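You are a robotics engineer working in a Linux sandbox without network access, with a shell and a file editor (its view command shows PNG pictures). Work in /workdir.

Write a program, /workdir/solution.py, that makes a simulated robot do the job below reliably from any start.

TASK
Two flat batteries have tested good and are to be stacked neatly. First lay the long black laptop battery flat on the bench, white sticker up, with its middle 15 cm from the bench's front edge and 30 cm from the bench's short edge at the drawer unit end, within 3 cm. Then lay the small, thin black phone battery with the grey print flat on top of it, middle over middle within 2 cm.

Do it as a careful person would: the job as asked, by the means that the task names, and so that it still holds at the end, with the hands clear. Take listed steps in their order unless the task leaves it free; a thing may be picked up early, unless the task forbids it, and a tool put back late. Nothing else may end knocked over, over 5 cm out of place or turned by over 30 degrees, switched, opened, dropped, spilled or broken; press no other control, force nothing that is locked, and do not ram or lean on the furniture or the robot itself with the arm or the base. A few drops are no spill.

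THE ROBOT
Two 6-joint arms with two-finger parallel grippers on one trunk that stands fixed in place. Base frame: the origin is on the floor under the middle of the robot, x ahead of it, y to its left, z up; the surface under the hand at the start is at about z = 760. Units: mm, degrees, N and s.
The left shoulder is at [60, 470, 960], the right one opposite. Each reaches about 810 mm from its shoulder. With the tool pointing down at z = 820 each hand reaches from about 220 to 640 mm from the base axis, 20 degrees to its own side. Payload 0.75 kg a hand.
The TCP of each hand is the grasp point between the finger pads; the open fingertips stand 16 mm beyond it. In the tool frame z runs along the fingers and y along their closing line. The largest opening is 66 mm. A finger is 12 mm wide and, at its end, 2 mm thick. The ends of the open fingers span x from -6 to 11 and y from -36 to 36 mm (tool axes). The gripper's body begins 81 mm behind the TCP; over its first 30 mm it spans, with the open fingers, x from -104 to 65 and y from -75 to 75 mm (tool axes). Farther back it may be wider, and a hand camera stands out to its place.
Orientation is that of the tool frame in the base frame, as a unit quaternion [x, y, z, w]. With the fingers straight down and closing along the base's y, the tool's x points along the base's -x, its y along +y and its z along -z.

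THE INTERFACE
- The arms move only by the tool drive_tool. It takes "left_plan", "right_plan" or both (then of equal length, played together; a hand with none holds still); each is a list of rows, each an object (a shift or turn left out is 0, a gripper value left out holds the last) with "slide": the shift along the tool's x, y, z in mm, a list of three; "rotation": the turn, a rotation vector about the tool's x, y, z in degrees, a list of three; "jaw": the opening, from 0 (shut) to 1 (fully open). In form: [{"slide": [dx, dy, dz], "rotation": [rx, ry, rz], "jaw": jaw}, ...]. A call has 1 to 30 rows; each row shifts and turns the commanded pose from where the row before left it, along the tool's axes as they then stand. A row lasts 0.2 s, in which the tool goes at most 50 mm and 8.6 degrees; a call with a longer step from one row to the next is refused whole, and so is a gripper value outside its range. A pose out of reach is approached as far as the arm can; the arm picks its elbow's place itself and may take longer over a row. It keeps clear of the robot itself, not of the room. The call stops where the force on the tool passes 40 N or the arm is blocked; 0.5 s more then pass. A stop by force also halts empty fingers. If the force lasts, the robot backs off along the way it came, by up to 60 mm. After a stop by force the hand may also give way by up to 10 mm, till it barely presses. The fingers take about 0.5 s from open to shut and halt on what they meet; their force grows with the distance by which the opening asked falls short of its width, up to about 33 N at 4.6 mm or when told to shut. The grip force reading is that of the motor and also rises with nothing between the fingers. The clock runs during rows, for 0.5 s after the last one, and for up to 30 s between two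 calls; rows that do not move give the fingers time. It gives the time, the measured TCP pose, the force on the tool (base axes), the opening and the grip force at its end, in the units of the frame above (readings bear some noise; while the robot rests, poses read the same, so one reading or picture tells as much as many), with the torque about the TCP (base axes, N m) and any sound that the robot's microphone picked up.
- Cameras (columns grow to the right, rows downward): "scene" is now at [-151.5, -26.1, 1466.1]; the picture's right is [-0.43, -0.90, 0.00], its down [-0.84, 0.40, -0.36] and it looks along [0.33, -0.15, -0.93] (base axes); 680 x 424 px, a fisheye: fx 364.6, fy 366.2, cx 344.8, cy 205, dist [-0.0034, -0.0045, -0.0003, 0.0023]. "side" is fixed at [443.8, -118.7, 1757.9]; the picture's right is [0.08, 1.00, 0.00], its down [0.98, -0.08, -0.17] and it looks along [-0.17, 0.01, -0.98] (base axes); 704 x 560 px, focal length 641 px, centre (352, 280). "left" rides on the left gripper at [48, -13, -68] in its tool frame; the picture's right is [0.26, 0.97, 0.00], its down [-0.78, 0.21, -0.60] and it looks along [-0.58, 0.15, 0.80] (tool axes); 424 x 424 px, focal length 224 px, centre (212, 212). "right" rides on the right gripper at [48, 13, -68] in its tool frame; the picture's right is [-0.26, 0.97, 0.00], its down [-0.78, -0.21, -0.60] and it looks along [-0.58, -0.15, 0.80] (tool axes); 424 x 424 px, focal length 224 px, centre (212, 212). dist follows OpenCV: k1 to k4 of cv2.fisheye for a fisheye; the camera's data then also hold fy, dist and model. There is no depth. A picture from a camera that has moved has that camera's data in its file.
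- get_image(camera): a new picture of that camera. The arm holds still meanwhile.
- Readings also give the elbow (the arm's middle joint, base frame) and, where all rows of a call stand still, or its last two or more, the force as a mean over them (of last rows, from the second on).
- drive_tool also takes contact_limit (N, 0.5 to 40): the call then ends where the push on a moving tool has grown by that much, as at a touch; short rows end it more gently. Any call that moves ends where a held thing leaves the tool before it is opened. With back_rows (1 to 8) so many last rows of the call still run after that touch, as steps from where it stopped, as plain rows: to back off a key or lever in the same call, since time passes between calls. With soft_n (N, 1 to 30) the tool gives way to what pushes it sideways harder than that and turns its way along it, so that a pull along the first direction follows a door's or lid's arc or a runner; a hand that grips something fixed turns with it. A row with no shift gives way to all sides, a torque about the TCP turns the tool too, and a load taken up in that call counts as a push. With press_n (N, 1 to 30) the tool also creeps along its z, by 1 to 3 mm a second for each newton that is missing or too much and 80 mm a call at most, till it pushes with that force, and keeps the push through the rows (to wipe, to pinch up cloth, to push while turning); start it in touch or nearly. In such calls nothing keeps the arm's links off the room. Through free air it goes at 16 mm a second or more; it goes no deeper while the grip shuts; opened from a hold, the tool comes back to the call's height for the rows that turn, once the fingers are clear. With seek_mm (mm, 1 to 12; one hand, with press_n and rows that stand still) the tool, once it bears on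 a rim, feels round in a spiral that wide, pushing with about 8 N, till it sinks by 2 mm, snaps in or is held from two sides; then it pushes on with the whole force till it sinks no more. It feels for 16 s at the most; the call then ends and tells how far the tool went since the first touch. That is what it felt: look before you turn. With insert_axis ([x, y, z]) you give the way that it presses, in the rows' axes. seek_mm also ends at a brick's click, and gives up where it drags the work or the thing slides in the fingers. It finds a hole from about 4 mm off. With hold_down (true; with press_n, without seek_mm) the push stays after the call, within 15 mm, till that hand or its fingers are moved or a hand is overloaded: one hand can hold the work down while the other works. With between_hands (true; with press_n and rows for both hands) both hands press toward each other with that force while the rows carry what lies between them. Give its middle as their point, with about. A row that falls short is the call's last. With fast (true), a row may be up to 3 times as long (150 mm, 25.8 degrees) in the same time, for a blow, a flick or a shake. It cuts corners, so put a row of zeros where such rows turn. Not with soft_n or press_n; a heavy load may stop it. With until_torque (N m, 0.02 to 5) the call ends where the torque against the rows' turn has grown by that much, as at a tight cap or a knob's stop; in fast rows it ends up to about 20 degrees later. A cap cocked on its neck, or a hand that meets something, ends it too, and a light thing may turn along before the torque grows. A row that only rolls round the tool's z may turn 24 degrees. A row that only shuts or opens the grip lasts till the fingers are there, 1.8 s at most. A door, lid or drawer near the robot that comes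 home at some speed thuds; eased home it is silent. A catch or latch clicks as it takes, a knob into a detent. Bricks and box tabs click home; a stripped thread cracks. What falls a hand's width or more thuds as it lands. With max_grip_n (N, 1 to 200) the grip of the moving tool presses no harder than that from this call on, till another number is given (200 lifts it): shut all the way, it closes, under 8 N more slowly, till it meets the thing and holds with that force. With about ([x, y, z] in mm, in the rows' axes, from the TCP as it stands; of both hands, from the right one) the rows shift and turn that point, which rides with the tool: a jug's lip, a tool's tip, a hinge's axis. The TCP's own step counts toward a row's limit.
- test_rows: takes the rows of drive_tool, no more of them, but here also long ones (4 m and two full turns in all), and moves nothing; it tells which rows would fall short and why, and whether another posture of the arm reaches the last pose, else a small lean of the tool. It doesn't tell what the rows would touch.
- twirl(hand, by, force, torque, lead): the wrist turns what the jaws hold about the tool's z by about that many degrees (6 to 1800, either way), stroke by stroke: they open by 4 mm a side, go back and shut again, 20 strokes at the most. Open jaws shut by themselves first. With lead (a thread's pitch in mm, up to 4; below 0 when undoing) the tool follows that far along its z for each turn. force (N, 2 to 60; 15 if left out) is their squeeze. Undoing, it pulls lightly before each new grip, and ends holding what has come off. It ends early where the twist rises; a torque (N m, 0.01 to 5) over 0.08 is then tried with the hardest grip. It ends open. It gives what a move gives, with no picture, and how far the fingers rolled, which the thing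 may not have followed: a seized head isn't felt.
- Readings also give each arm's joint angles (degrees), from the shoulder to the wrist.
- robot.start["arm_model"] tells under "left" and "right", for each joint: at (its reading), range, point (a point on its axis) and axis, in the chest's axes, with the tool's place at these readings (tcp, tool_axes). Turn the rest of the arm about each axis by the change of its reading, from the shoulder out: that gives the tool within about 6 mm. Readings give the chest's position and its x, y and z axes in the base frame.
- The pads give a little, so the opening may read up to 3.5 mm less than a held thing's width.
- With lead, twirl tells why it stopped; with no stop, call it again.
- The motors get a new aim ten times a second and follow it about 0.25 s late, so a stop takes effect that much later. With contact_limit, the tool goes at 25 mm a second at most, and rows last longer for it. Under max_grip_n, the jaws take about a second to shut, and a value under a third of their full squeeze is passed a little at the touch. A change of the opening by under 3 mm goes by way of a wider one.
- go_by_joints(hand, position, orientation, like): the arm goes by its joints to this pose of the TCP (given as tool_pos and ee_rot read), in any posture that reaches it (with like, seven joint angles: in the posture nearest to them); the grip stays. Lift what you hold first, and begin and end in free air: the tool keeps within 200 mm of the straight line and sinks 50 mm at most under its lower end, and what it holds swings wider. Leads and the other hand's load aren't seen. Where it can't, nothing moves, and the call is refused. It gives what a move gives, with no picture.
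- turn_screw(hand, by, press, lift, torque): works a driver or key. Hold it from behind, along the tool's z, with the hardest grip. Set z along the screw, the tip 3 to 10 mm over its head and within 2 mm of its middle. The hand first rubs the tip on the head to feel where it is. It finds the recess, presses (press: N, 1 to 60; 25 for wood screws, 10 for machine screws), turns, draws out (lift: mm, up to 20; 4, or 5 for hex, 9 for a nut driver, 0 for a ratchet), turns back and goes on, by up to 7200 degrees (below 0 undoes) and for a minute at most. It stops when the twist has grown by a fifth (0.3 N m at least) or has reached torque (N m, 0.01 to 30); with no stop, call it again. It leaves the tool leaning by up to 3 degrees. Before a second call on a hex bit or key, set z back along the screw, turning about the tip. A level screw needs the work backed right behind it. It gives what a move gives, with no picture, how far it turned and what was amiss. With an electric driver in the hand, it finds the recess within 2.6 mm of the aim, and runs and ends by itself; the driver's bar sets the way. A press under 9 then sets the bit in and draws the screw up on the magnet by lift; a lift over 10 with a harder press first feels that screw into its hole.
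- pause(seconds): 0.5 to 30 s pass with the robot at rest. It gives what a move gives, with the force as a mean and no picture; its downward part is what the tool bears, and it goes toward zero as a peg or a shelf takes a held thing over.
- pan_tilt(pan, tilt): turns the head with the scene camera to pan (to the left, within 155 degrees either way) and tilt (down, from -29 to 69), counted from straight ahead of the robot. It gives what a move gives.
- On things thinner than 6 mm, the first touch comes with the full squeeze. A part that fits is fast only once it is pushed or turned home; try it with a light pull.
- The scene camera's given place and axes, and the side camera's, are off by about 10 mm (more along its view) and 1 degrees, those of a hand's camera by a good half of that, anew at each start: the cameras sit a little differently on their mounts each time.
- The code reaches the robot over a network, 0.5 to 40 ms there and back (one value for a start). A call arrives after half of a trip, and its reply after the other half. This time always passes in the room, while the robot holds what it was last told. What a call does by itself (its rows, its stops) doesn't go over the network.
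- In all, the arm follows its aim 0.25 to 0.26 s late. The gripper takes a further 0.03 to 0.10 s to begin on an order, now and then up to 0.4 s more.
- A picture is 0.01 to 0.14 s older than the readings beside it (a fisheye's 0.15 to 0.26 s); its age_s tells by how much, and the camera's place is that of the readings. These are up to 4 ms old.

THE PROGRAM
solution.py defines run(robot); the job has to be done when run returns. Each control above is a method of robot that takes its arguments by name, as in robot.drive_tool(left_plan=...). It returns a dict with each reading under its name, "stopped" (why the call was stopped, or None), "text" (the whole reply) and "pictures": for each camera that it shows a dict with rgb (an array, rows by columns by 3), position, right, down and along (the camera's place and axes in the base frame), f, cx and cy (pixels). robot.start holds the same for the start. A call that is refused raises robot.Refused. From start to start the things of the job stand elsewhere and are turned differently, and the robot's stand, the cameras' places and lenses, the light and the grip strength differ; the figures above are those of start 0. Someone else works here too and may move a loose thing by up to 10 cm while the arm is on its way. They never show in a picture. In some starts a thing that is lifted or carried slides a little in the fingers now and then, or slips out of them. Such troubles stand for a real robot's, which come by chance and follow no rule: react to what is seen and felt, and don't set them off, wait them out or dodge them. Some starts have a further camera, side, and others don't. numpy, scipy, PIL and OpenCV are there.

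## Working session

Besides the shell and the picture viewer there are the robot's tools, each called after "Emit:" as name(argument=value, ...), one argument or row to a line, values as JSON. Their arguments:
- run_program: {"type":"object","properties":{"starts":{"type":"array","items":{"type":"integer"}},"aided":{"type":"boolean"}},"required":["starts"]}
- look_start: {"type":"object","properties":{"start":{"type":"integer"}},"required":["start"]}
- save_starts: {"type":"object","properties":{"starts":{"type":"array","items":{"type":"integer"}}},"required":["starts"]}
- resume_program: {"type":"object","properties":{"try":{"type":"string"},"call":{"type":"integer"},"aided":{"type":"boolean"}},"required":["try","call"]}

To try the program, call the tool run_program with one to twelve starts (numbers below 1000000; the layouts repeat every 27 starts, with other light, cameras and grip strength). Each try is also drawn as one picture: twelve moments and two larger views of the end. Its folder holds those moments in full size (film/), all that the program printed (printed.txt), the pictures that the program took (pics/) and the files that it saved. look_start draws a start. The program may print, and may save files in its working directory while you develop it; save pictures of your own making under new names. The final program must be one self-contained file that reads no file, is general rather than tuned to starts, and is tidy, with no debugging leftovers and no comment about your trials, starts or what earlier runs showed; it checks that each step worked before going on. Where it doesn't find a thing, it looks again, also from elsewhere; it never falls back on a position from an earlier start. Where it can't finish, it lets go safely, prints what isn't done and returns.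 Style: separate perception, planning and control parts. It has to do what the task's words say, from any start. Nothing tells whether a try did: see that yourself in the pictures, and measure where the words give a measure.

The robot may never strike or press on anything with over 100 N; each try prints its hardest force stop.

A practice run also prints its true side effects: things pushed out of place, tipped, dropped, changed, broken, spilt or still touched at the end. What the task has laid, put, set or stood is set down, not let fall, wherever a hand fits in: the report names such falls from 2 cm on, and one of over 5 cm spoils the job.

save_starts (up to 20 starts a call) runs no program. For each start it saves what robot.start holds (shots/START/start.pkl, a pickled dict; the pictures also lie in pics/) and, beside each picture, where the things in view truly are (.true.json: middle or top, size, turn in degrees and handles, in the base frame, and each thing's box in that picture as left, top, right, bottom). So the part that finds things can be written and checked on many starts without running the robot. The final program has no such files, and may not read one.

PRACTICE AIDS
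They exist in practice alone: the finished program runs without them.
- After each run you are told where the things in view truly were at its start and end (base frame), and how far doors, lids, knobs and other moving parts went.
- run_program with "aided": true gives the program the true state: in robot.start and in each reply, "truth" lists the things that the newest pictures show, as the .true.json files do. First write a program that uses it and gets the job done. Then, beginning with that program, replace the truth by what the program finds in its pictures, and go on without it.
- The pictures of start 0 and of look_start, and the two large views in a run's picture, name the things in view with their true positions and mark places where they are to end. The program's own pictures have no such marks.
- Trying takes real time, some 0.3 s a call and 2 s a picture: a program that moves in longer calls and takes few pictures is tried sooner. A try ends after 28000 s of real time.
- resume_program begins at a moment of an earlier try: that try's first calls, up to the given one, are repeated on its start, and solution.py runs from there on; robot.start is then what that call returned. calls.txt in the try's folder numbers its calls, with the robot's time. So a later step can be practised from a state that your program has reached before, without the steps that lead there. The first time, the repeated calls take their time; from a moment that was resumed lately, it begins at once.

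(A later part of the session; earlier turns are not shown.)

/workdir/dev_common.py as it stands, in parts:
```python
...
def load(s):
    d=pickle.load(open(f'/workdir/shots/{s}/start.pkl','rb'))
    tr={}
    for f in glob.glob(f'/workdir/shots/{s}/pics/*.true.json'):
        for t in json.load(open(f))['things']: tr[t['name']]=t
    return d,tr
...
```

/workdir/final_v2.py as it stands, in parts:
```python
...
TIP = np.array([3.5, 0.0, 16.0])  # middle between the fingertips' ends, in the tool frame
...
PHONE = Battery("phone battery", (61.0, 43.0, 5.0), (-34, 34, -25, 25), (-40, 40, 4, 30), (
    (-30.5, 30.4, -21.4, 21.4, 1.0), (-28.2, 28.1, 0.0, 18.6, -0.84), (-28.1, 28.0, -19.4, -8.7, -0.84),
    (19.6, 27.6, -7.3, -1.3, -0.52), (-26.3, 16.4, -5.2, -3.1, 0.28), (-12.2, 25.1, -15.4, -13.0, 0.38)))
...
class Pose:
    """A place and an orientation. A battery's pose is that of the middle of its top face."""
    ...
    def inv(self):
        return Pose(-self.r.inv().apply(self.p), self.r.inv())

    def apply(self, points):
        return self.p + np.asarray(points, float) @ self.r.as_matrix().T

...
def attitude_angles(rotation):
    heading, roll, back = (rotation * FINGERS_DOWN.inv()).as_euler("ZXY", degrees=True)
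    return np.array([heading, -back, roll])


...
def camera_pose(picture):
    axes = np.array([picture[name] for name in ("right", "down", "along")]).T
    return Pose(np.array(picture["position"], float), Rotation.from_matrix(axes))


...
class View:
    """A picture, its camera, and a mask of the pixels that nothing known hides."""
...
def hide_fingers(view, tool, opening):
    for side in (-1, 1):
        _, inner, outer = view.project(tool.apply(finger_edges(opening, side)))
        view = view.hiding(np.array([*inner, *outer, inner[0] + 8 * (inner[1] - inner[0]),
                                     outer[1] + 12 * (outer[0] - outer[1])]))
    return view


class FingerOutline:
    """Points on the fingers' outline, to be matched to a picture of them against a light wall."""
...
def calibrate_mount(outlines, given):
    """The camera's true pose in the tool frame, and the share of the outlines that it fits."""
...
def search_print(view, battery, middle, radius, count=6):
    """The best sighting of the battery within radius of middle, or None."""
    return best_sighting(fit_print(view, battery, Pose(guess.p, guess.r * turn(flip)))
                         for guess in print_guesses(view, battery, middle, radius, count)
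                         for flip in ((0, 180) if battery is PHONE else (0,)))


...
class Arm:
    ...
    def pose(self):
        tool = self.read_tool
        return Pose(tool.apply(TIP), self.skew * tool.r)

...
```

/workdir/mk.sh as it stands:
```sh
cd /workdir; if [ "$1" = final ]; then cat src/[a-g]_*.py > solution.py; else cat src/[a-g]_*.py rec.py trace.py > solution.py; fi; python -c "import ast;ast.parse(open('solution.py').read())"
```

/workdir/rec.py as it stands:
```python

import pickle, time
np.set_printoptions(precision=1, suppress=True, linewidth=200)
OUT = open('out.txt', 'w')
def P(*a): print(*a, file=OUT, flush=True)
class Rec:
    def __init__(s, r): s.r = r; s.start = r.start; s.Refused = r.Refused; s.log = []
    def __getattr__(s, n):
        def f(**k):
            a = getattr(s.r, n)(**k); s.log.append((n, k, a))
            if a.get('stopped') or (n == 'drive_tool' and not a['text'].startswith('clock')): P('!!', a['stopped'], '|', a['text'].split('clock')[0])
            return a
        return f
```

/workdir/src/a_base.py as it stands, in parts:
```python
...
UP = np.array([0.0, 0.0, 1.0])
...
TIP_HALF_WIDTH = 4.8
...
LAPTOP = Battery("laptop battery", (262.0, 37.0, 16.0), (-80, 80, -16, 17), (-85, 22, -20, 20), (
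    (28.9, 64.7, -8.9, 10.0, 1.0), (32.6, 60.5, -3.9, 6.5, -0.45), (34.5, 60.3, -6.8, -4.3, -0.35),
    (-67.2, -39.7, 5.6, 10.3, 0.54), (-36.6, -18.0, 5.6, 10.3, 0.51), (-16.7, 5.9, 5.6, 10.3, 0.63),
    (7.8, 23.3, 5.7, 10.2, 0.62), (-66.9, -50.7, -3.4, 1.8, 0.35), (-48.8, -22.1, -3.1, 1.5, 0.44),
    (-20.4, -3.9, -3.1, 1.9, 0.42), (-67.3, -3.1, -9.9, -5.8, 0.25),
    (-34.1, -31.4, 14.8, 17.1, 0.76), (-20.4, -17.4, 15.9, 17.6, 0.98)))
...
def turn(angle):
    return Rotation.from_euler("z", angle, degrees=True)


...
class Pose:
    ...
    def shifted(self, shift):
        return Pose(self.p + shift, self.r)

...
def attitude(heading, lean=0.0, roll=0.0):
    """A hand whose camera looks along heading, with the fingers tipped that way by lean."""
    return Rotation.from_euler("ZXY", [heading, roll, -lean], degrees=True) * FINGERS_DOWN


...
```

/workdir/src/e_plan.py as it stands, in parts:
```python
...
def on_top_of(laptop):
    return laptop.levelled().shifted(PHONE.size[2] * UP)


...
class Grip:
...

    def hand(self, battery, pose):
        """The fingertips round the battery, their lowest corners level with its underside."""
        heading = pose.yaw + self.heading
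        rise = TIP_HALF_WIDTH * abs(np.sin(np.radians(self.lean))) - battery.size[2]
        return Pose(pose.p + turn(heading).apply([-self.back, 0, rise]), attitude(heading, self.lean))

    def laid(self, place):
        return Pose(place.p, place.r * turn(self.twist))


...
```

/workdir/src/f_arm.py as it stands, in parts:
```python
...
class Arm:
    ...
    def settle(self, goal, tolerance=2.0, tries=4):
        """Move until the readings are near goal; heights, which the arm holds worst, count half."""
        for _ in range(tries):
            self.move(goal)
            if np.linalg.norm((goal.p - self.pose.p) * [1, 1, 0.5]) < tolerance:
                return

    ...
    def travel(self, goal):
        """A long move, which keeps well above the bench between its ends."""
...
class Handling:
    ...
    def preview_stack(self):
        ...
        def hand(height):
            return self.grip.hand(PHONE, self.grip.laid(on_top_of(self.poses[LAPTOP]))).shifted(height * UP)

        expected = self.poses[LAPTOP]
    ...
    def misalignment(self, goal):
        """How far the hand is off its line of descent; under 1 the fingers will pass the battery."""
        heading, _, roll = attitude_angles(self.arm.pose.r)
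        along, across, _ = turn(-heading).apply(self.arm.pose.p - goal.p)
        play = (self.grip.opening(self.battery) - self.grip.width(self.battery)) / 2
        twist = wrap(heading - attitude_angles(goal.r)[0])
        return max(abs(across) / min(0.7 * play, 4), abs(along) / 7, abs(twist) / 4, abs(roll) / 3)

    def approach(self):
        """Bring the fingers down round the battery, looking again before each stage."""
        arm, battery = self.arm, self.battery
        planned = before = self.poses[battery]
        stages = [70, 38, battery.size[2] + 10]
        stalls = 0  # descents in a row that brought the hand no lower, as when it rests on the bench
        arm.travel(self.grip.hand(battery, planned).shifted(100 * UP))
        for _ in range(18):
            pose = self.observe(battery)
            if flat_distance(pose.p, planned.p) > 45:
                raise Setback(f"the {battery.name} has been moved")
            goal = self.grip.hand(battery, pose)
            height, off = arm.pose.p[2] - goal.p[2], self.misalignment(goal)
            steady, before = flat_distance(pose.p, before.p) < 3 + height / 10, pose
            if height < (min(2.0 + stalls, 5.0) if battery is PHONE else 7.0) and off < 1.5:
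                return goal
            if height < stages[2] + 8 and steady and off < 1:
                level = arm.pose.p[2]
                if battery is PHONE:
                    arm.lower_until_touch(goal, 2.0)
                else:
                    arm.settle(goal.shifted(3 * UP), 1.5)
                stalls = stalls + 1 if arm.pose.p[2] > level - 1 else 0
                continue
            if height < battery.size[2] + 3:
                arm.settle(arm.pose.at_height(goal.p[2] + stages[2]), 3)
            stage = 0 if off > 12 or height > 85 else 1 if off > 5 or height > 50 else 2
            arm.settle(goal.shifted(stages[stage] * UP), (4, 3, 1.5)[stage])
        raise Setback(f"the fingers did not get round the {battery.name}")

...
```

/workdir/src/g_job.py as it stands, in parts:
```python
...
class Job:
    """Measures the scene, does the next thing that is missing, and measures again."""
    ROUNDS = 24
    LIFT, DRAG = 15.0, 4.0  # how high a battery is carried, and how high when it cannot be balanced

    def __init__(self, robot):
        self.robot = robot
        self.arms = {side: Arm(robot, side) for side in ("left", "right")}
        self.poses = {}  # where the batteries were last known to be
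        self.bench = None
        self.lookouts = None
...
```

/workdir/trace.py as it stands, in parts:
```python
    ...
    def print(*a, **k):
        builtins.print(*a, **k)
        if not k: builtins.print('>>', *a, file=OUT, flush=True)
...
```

View /workdir/m1.png

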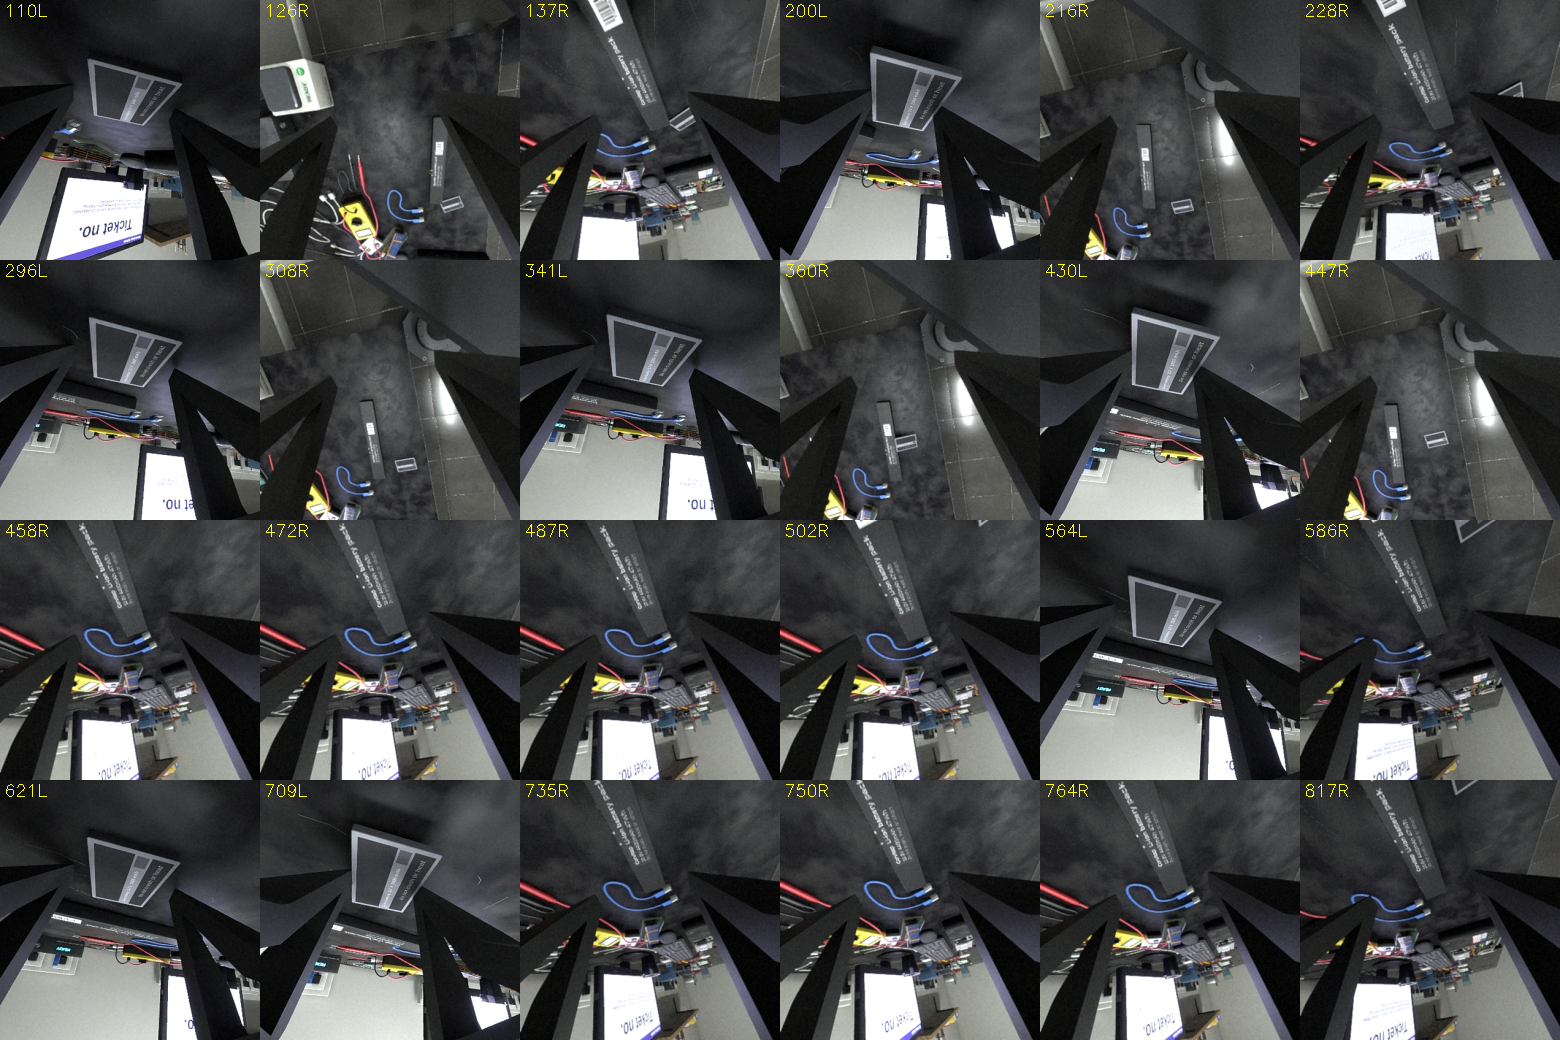

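```bash
cd /workdir && cat > t41.py <<'EOF'
import json, cv2, numpy as np, sys, os, pickle, gzip
from final_v2 import *
np.set_printoptions(precision=1, suppress=True)
d=f'runs/{sys.argv[1]}/pics/'
def pic(n):
    j=json.load(open(d+n+'_left.json')); j['rgb']=cv2.imread(d+n+'_left.png')[...,::-1]; return j
start,_=pickle.load(gzip.open('runs/018_start1004/rec.pkl.gz'))
tool=Pose(np.array(start['left_tool_pos']),Rotation.from_quat(start['left_ee_rot']))
given=tool.inv()*camera_pose(start['pictures']['left'])
L=sorted(f[:3] for f in os.listdir(d) if f.endswith('left.png'))
outs=[FingerOutline(View(pic(n)),o) for n,o in zip(L[1:3],(43.,65.9))]
mount,share=calibrate_mount(outs,given); print(mount.p,share)
for n in L[3:]:
    p=pic(n); tool=camera_pose(p)*given.inv(); tip=tool.apply(TIP)
    if tip[2]>805: continue
    v=hide_fingers(View(p,tool*mount),tool,65)
    s=search_print(v,PHONE,np.r_[tip[:2],765 if tip[2]<785 else tip[2]],25)
    if not s: print(n,tip,'none'); continue
    t=s.pose.inv().apply(tip); a=attitude_angles(s.pose.r.inv()*tool.r)
    if t[2]<6: print(n, tip, round(s.score,2),'tip',t,'lowest corner above underside',round(t[2]+5-4.8*np.sin(np.radians(abs(a[1]))),1), a)
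EOF
python t41.py 020_start2007; python t41.py 020_start2003
```

```text
[ 44.1  -7.8 -65.4] 0.9864864864864865
110 [639.8 109.9 765.5] 0.98 tip [-1.8 -0.  -1. ] lowest corner above underside 1.2 [179.8  34.5   0.1]
185 [593.5  75.9 804.3] none
192 [594.9  76.9 765. ] 0.98 tip [-2.   0.6 -1.6] lowest corner above underside 1.2 [179.6  26.7  -0.1]
200 [536.1  77.4 780.4] 0.9 tip [-1.3  0.1 -1.6] lowest corner above underside 1.3 [179.6  26.   -0.1]
288 [532.5  77.1 799.5] none
296 [535.7  75.8 766.1] 0.98 tip [-1.4  0.3 -1. ] lowest corner above underside 1.4 [179.7  32.5  -0. ]
331 [531.7  77.6 803.1] none
341 [534.8  78.  766.2] 0.98 tip [-2.6 -0.5 -0.9] lowest corner above underside 1.5 [179.7  32.8   0.1]
423 [487.  -12.2 764.7] 0.98 tip [ 0.6 -0.2 -1.5] lowest corner above underside 1.7 [179.9  22.   -0.4]
430 [460.    6.2 779. ] 0.92 tip [ 0.4  0.2 -1.9] lowest corner above underside 1.3 [180.   21.9   1. ]
557 [462.3   3.2 804.8] none
564 [463.7   4.2 765.7] 0.99 tip [-2.  -0.3 -0.9] lowest corner above underside 1.5 [-179.9   32.6   -0.1]
612 [460.2   5.6 804.2] none
621 [461.    8.6 765.8] 0.99 tip [-1.1 -0.7 -1. ] lowest corner above underside 1.4 [-180.    32.7   -0. ]
701 [501.7 -17.9 764.9] 0.98 tip [-1.4 -0.7 -1.4] lowest corner above underside 1.6 [-179.7   24.3   -0.1]
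709 [465.6   1.6 779.9] 0.92 tip [-1.5  0.2 -1.8] lowest corner above underside 1.3 [-179.6   24.     0.9]
[ 47.3 -18.6 -62.6] 1.0
160 [337.7  31.6 761.1] 0.92 tip [ 0.8 -0.  -2.6] lowest corner above underside 1.3 [ 0.1 12.3  0.3]
201 [335.   35.4 761.5] 0.93 tip [ 1.  -0.8 -2.3] lowest corner above underside 1.7 [ 0.1 12.1 -0.4]
241 [342.9  32.6 761.2] 0.92 tip [ 0.9  1.3 -2.3] lowest corner above underside 1.7 [-0.2 12.3 -0.2]
279 [341.9  33.  761.2] 0.92 tip [ 0.4 -1.5 -2.5] lowest corner above underside 1.5 [ 0.2 11.9  0. ]
286 [272.4  85.2 776.5] 0.92 tip [ 0.8 -0.  -2.9] lowest corner above underside 1.0 [-0.1 12.6  0.9]
```

```bash
cd /workdir && python - <<'EOF'
def sub(path, old, new):
    s=open(path).read()
    assert s.count(old)==1,(path,old,s.count(old))
    open(path,'w').write(s.replace(old,new))
sub('src/e_plan.py','''    def hand(self, battery, pose):
        """The fingertips round the battery, their lowest corners level with its underside."""
        heading = pose.yaw + self.heading
        rise = TIP_HALF_WIDTH * abs(np.sin(np.radians(self.lean))) - battery.size[2]
        return Pose(pose.p + turn(heading).apply([-self.back, 0, rise]), attitude(heading, self.lean))
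''','''    def hand(self, battery, pose, height=0.0):
        """The fingertips on their way down round the battery, this high over its underside.

        High up they stand back, so that the hand's camera has the whole print in view.
        """
        heading, lean = pose.yaw + self.heading, np.radians(self.lean)
        rise = height + TIP_HALF_WIDTH * abs(np.sin(lean)) - battery.size[2]
        back = self.back + max(0, height - 38) * np.tan(lean)
        return Pose(pose.p + turn(heading).apply([-back, 0, rise]), attitude(heading, self.lean))
''')
sub('src/f_arm.py','''            return self.grip.hand(PHONE, self.grip.laid(on_top_of(self.poses[LAPTOP]))).shifted(height * UP)
''','''            return self.grip.hand(PHONE, self.grip.laid(on_top_of(self.poses[LAPTOP])), height)
''')
sub('src/f_arm.py','''        arm.travel(self.grip.hand(battery, planned).shifted(100 * UP))
''','''        arm.travel(self.grip.hand(battery, planned, 100))
''')
sub('src/f_arm.py','''            height, off = arm.pose.p[2] - goal.p[2], self.misalignment(goal)
''','''            height = arm.pose.p[2] - goal.p[2]
            off = self.misalignment(self.grip.hand(battery, pose, height))
''')
sub('src/f_arm.py','''                return goal
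            if height < stages''','''                return
            if height < stages''')
sub('src/f_arm.py','''            arm.settle(goal.shifted(stages[stage] * UP), (4, 3, 1.5)[stage])
''','''            arm.settle(self.grip.hand(battery, pose, stages[stage]), (4, 3, 1.5)[stage])
''')
sub('src/g_job.py','ROUNDS = 24','ROUNDS = 40')
EOF
grep -n "approach()" src/*.py; sed -i 's/ w {a.opening}. if a.pose/ w {a.opening} g {a.reading[a.side + "_finger_force"]}'"'"' if a.pose/' trace.py; grep -n "hook(Arm, 'move'" trace.py; sh mk.sh
```

```text
src/f_arm.py:240:        self.approach()
44:hook(Arm, 'move', lambda r, a, g, *s: f'   {a.side[0]} at {a.pose.p} err {a.pose.p - g.p} F {a.reading[a.side + "_force"]} w {a.opening} g {a.reading[a.side + "_finger_force"]}' if a.pose.p[2] < 850 else '')
```

Emit:
run_program(
  starts=[2007,2003,1024],
  aided=true,
)

```text
start 2007: the program ran to its end; ended at 366 s after 224 calls; force stops 0; side effects: none; picture: runs/021_start2007/film.png
truly, at the start (base frame, mm): laptop battery middle [573.0, -201.0, 768.0], turned -135.0 degrees; bench end top [537.0, -99.0, 760.0], turned -135.0 degrees; phone battery middle [639.0, 112.0, 762.0], turned 166.0 degrees; print key middle [514.0, -429.0, 831.0], slid to -0.0 (shut 0.0, open 2.0); label printer middle [561.0, -436.0, 802.0], turned -135.0 degrees; second network plug middle [677.0, 16.0, 765.0], turned -135.0 degrees; first network plug middle [705.0, 45.0, 765.0], turned -135.0 degrees; red test probe middle [675.0, -201.0, 765.0], turned -138.0 degrees; blue patch lead middle [707.0, -38.0, 763.0]; black test probe middle [690.0, -223.0, 765.0], turned -138.0 degrees; computer power button middle [667.0, -434.0, 796.0], slid to -0.0 (shut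 0.0, open 2.0); black test lead middle [752.0, -203.0, 774.0]; black banana plug middle [771.0, -144.0, 795.0], turned 149.0 degrees
truly, at the end (base frame, mm): laptop battery middle [510.0, -51.0, 768.0], turned -141.0 degrees; bench end top [537.0, -99.0, 760.0], turned -135.0 degrees; phone battery middle [510.0, -55.0, 778.0], turned 130.0 degrees
truly, parts that move: print key slides from 0 (shut) to 2 (open) mm: -0 at the start, -0 to -0 on the way, -0 at the end; computer power button slides from 0 (shut) to 2 (open) mm: -0 at the start, -0 to -0 on the way, -0 at the end; meter dial turns from -60 (shut) to 60 (open) degrees: -60 at the start, -60 to -60 on the way, -60 at the end; top drawer slides from 0 (shut) to 400 (open) mm: 0 at the start, 0 to 0 on the way, 0 at the end; cable test key slides from 0 (shut) to 2 (open) mm: -0 at the start, -0 to -0 on the way, -0 at the end; second network plug latch slides from 0 (shut) to 1 (open) mm: -0 at the start, -0 to -0 on the way, -0 at the end; mouse main button slides from 0 (shut) to 1 (open) mm: -0 at the start, -0 to -0 on the way, -0 at the end; first network plug latch slides from 0 (shut) to 1 (open) mm: -0 at the start, -0 to -0 on the way, -0 at the end
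Setback: the phone battery slipped out of the fingers.
Setback: the phone battery was not seen well enough to be measured.
Setback: the phone battery slipped out of the fingers.
Done: the laptop battery lies 145 mm from the front edge and 292 mm from the short edge, with the phone battery 3 mm off its middle.

start 2003: the program ran to its end; ended at 266 s after 182 calls; force stops 0; side effects: none; picture: runs/021_start2003/film.png
truly, at the start (base frame, mm): laptop battery middle [500.0, -203.0, 768.0], turned -90.0 degrees; bench end top [400.0, -140.0, 760.0], turned -90.0 degrees; phone battery middle [316.0, 91.0, 762.0], turned -119.0 degrees; first network plug latch middle [409.0, 80.0, 770.0], slid to -0.0 (shut 0.0, open 1.0); first network plug middle [417.0, 80.0, 765.0], turned -90.0 degrees; second network plug latch middle [409.0, 40.0, 770.0], slid to -0.0 (shut 0.0, open 1.0); second network plug middle [417.0, 40.0, 765.0], turned -90.0 degrees; blue memory bundle middle [506.0, 162.0, 785.0], turned -114.0 degrees; blue patch lead middle [477.0, 23.0, 763.0]; green memory bundle middle [520.0, 185.0, 770.0], turned -126.0 degrees; cable test key middle [562.0, 156.0, 785.0], slid to -0.0 (shut 0.0, open 2.0); clear memory tray middle [522.0, 183.0, 768.0], turned -126.0 degrees; red test lead middle [587.0, 104.0, 788.0]; meter dial middle [604.0, 38.0, 800.0], turned to -60.0 degrees (shut -60.0, open 60.0); black banana plug middle [596.0, -7.0, 795.0], turned -166.0 degrees; cable tester middle [586.0, 163.0, 772.0], turned -136.0 degrees
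truly, at the end (base frame, mm): laptop battery middle [350.0, -116.0, 768.0], turned -91.0 degrees; bench end top [400.0, -140.0, 760.0], turned -90.0 degrees; phone battery middle [350.0, -116.0, 778.0], turned -91.0 degrees; monitor panel middle [746.0, 407.0, 950.0], turned to -0.0 degrees (shut 0.0, open 15.0)
truly, parts that move: first network plug latch slides from 0 (shut) to 1 (open) mm: -0 at the start, -0 to -0 on the way, -0 at the end; second network plug latch slides from 0 (shut) to 1 (open) mm: -0 at the start, -0 to -0 on the way, -0 at the end; cable test key slides from 0 (shut) to 2 (open) mm: -0 at the start, -0 to -0 on the way, -0 at the end; meter dial turns from -60 (shut) to 60 (open) degrees: -60 at the start, -60 to -60 on the way, -60 at the end; print key slides from 0 (shut) to 2 (open) mm: -0 at the start, -0 to -0 on the way, -0 at the end; computer power button slides from 0 (shut) to 2 (open) mm: -0 at the start, -0 to -0 on the way, -0 at the end; monitor panel turns from 0 (shut) to 15 (open) degrees: -0 at the start, -0 to -0 on the way, -0 at the end; mouse main button slides from 0 (shut) to 1 (open) mm: -0 at the start, -0 to -0 on the way, -0 at the end
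Setback: the laptop battery was not where it had been seen.
Setback: the phone battery slipped out of the fingers.
Done: the laptop battery lies 147 mm from the front edge and 300 mm from the short edge, with the phone battery 1 mm off its middle.

start 1024: the program ran to its end; ended at 187 s after 123 calls; force stops 0; side effects: none; picture: runs/021_start1024/film.png
truly, at the start (base frame, mm): laptop battery middle [547.0, -186.0, 768.0], turned -135.0 degrees; bench end top [537.0, -99.0, 760.0], turned -135.0 degrees; phone battery middle [630.0, 101.0, 762.0], turned -157.0 degrees; print key middle [514.0, -429.0, 831.0], slid to -0.0 (shut 0.0, open 2.0); label printer middle [561.0, -436.0, 802.0], turned -135.0 degrees
truly, at the end (base frame, mm): laptop battery middle [515.0, -54.0, 768.0], turned -137.0 degrees; bench end top [537.0, -99.0, 760.0], turned -135.0 degrees; phone battery middle [514.0, -57.0, 778.0], turned -136.0 degrees; print key middle [514.0, -429.0, 831.0], slid to -0.0 (shut 0.0, open 2.0)
truly, parts that move: print key slides from 0 (shut) to 2 (open) mm: -0 at the start, -0 to -0 on the way, -0 at the end; computer power button slides from 0 (shut) to 2 (open) mm: -0 at the start, -0 to -0 on the way, -0 at the end; meter dial turns from -60 (shut) to 60 (open) degrees: -60 at the start, -60 to -60 on the way, -60 at the end; top drawer slides from 0 (shut) to 400 (open) mm: 0 at the start, 0 to 0 on the way, 0 at the end; second network plug latch slides from 0 (shut) to 1 (open) mm: -0 at the start, -0 to -0 on the way, -0 at the end; cable test key slides from 0 (shut) to 2 (open) mm: -0 at the start, -0 to -0 on the way, -0 at the end; mouse main button slides from 0 (shut) to 1 (open) mm: -0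 at the start, -0 to -0 on the way, -0 at the end; mouse menu button slides from 0 (shut) to 1 (open) mm: -0 at the start, -0 to -0 on the way, -0 at the end
Done: the laptop battery lies 150 mm from the front edge and 293 mm from the short edge, with the phone battery 3 mm off its middle.
```

```bash
cd /workdir && grep -B9 -A2 'slipped' runs/021_start2007/out.txt | cut -c1-170; echo; grep -B7 'slipped' runs/021_start2003/out.txt | cut -c1-170; echo; grep -E "measure_scene \[|choose|>>" runs/021_start2007/out.txt | cut -c1-260; grep -B3 -A1 "not where" runs/021_start2003/out.txt | cut -c1-260
```

```text
#94 observe phone  ([637.4 109.8 766.8] y163.4 t0.0) s0.98 tip-top [-0.1 -0.1 -1.1] hand [-179.9   33.8    0.1] skew [-0.1  1.8 -0. ] T[639.0, 112.0, 762.0] y166 t0 
#95 set_jaws l 0 -> 41.9 at [637.5 109.5 765.8] 
#96 move    l at [633.6 112.1 776.1] err [ -4.    2.5 -21.9] F [21.1, -16.2, -9.0] w 41.9 g 23.5 [5s]
#97 move    l at [637.2 110.9 797. ] err [-0.3  1.3 -1.1] F [-1.1, 1.2, -8.6] w 41.9 g 24.5 
!! stopped in row 5 (left hand): the held thing left the tool; the commanded pose is now the measured one | 
#98 move    l at [615.   94.2 800.9] err [0.5 0.5 3. ] F [-5.9, 5.2, -0.1] w 0.0 g 18.4 [5s]
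#99 set_jaws l 0 -> 0.0 at [615.1  94.1 801. ] 
#100 move    l at [612.8  96.7 826.6] err [ -2.3   2.6 -19.5] F [-3.3, 2.9, -9.4] w 0.0 g 18.2 
#102 set_jaws l 66.0 -> 65.9 at [616.1  92.1 852.4] 
>> Setback: the phone battery slipped out of the fingers.
#112 measure_scene [([ 198.4 -167.2  760. ] y-43.0 t0.0), {laptop: ([507.4 -48.5 776. ] y-138.6 t0.0)}] uv [145.  297.5  16. ] T[515.0, -48.0, 768.0] y-140 t0 T[617.0, 99
#112 measure_scene uverr [-3.4 -3. ] [9s]
--
#150 observe phone  ([615.7  96.  766.5] y162.9 t0.0) s0.98 tip-top [ 2.  -1.3 -1.1] hand [-180.3   32.6    0. ] skew [-0.   1.8 -0. ] T[617.0, 99.0, 762.0] y165 t0 
#151 set_jaws l 0 -> 41.9 at [616.3  94.7 765.4] 
#152 move    l at [611.4 100.7 775.7] err [ -4.8   6.  -21.8] F [10.1, -8.4, -9.3] w 41.9 g 23.9 
!! stopped in row 5 (left hand): the held thing left the tool; the commanded pose is now the measured one | 
#153 move    l at [616.5  96.1 798.9] err [0.2 1.5 1.4] F [-6.9, 5.4, -0.2] w 0.0 g 18.6 
#154 set_jaws l 0 -> 0.0 at [616.6  96.1 799. ] 
#155 move    l at [614.6  98.7 824.6] err [ -1.9   2.5 -19.3] F [-4.2, 3.2, -8.9] w 0.0 g 18.7 [4s]
#156 move    l at [616.4  94.5 846. ] err [-0.1 -1.6  2. ] F [22.5, -18.6, -4.2] w 0.0 g 19.1 
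#157 set_jaws l 66.0 -> 65.6 at [616.6  94.7 845.6] 
>> Setback: the phone battery slipped out of the fingers.
#167 measure_scene [([ 204.3 -156.6  760. ] y-43.0 t0.0), {laptop: ([511.6 -39.8 776. ] y-137.7 t0.0), phone : ([606.2 112.1 765. ] y170.5 t0.0)}] uv [145. 295.  16.] T[5
#167 measure_scene uverr [-3.4 -5.5] [11s]

#108 move    r at [316.7  81.3 771.9] err [ -3.4  -6.4 -17.5] F [-6.6, -15.6, 0.3] w 0.0 g 15.0 [5s]
#109 move    r at [319.2  86.2 777.9] err [ -0.9  -1.4 -11.5] F [7.2, 14.3, -4.5] w 0.0 g 14.8 
#110 move    r at [318.3  85.3 783.4] err [-1.8 -2.3 -6. ] F [12.9, 27.6, -6.1] w 0.0 g 14.3 
#111 move    r at [319.7  87.6 788.4] err [-0.4  0.  -1. ] F [8.9, 19.0, -5.3] w 0.0 g 14.4 
#112 set_jaws r 0 -> 0.0 at [319.7  87.7 788.8] 
#113 move    r at [319.3  87.  833.5] err [-0.4 -0.7 -0.3] F [-1.3, 1.0, -8.6] w 0.0 g 14.8 
#114 set_jaws r 66.0 -> 66.0 at [320.3  87.  834.9] 
>> Setback: the phone battery slipped out of the fingers.

#21 measure_scene [([ 197.2 -164.2  760. ] y-43.0 t0.0), {laptop: ([ 569.8 -197.2  776. ] y-132.6 t0.0), phone : ([627.3 118.1 765. ] y167.8 t0.0)}] uv [295. 230.  16.] T[573.0, -201.0, 768.0] y-135 t0 T[639.0, 112.0, 762.0] y166 t0 [14s]
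#21 choose_grip Grip(side='right', heading=180, lean=18, twist=180, back=0) spare 87 50 place ([511.5 -47.1 776. ] y47.0 t0.0) 
#67 measure_scene [([ 201.3 -164.7  760. ] y-43.5 t0.0), {laptop: ([507.7 -48.8 776. ] y-138.6 t0.0), phone : ([624.9 115.1 765. ] y168.2 t0.0)}] uv [142.5 295.   16. ] T[515.0, -48.0, 768.0] y-140 t0 T[639.0, 112.0, 762.0] y166 t0 [9s]
#67 choose_grip Grip(side='left', heading=180, lean=34, twist=270, back=0) spare 47 38 place ([507.7 -48.8 781. ] y-138.6 t0.0) 
>> Setback: the phone battery slipped out of the fingers.
#112 measure_scene [([ 198.4 -167.2  760. ] y-43.0 t0.0), {laptop: ([507.4 -48.5 776. ] y-138.6 t0.0)}] uv [145.  297.5  16. ] T[515.0, -48.0, 768.0] y-140 t0 T[617.0, 99.0, 762.0] y165 t0 [9s]
>> Setback: the phone battery was not seen well enough to be measured.
#126 measure_scene [([ 206.3 -160.6  760. ] y-42.0 t0.0), {laptop: ([513.3 -40.  776. ] y-137.4 t0.0), phone : ([608.6 111.2 765. ] y167.9 t0.0)}] uv [147.5 295.   16. ] T[515.0, -48.0, 768.0] y-140 t0 T[617.0, 99.0, 762.0] y165 t0 [10s]
#126 choose_grip Grip(side='left', heading=180, lean=32, twist=270, back=0) spare 53 35 place ([513.3 -40.  781. ] y-137.4 t0.0) 
>> Setback: the phone battery slipped out of the fingers.
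#167 measure_scene [([ 204.3 -156.6  760. ] y-43.0 t0.0), {laptop: ([511.6 -39.8 776. ] y-137.7 t0.0), phone : ([606.2 112.1 765. ] y170.5 t0.0)}] uv [145. 295.  16.] T[515.0, -48.0, 768.0] y-140 t0 T[615.0, 100.0, 762.0] y167 t0 [11s]
#167 choose_grip Grip(side='left', heading=180, lean=32, twist=270, back=0) spare 53 36 place ([511.6 -39.8 781. ] y-137.7 t0.0) 
#223 measure_scene [([ 205.9 -163.7  760. ] y-42.5 t0.0), {laptop: ([510.4 -46.  776. ] y-137.5 t0.0), phone : ([511.4 -48.7 781. ] y133.3 t0.0)}] uv [145.  292.5  16. ] T[510.0, -51.0, 768.0] y-141 t0 T[510.0, -55.0, 778.0] y130 t0 [9s]
>> Done: the laptop battery lies 145 mm from the front edge and 292 mm from the short edge, with the phone battery 3 mm off its middle.
#28 move    r at [ 497.4 -206.6  795.5] err [-1.3  1.3 -0.1] F [0.0, -0.5, 4.3] w 59.2 g 0.0 
#30 move    r at [ 495.8 -205.   832.9] err [-1.6  1.6 -7.6] F [0.0, 0.1, -8.6] w 59.2 g 0.1 
#31 set_jaws r 66.0 -> 66.0 at [ 496.7 -205.8  833.8] 
>> Setback: the laptop battery was not where it had been seen.
#40 measure_scene [([ 199.6 -427.6  760. ] y1.0 t0.0), {laptop: ([ 425.6 -196.1  776. ] y-93.0 t0.0), phone : ([309.1  80.6 765. ] y-118.6 t0.0)}] uv [230.  227.5  16. ] T[430.0, -190.0, 768.0] y-94 t0 T[316.0, 91.0, 762.0] y-119 t0 [12s]
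```

```bash
cd /workdir && sh mk.sh final; awk 'length>110{print FILENAME": "FNR}' solution.py; cp solution.py final_v3.py; md5sum solution.py; python -c "print([(s,s%27) for s in range(3001,3028)])"
```

```text
a791852930b0c472a4119e7d21cc59cd  solution.py
[(3001, 4), (3002, 5), (3003, 6), (3004, 7), (3005, 8), (3006, 9), (3007, 10), (3008, 11), (3009, 12), (3010, 13), (3011, 14), (3012, 15), (3013, 16), (3014, 17), (3015, 18), (3016, 19), (3017, 20), (3018, 21), (3019, 22), (3020, 23), (3021, 24), (3022, 25), (3023, 26), (3024, 0), (3025, 1), (3026, 2), (3027, 3)]
```

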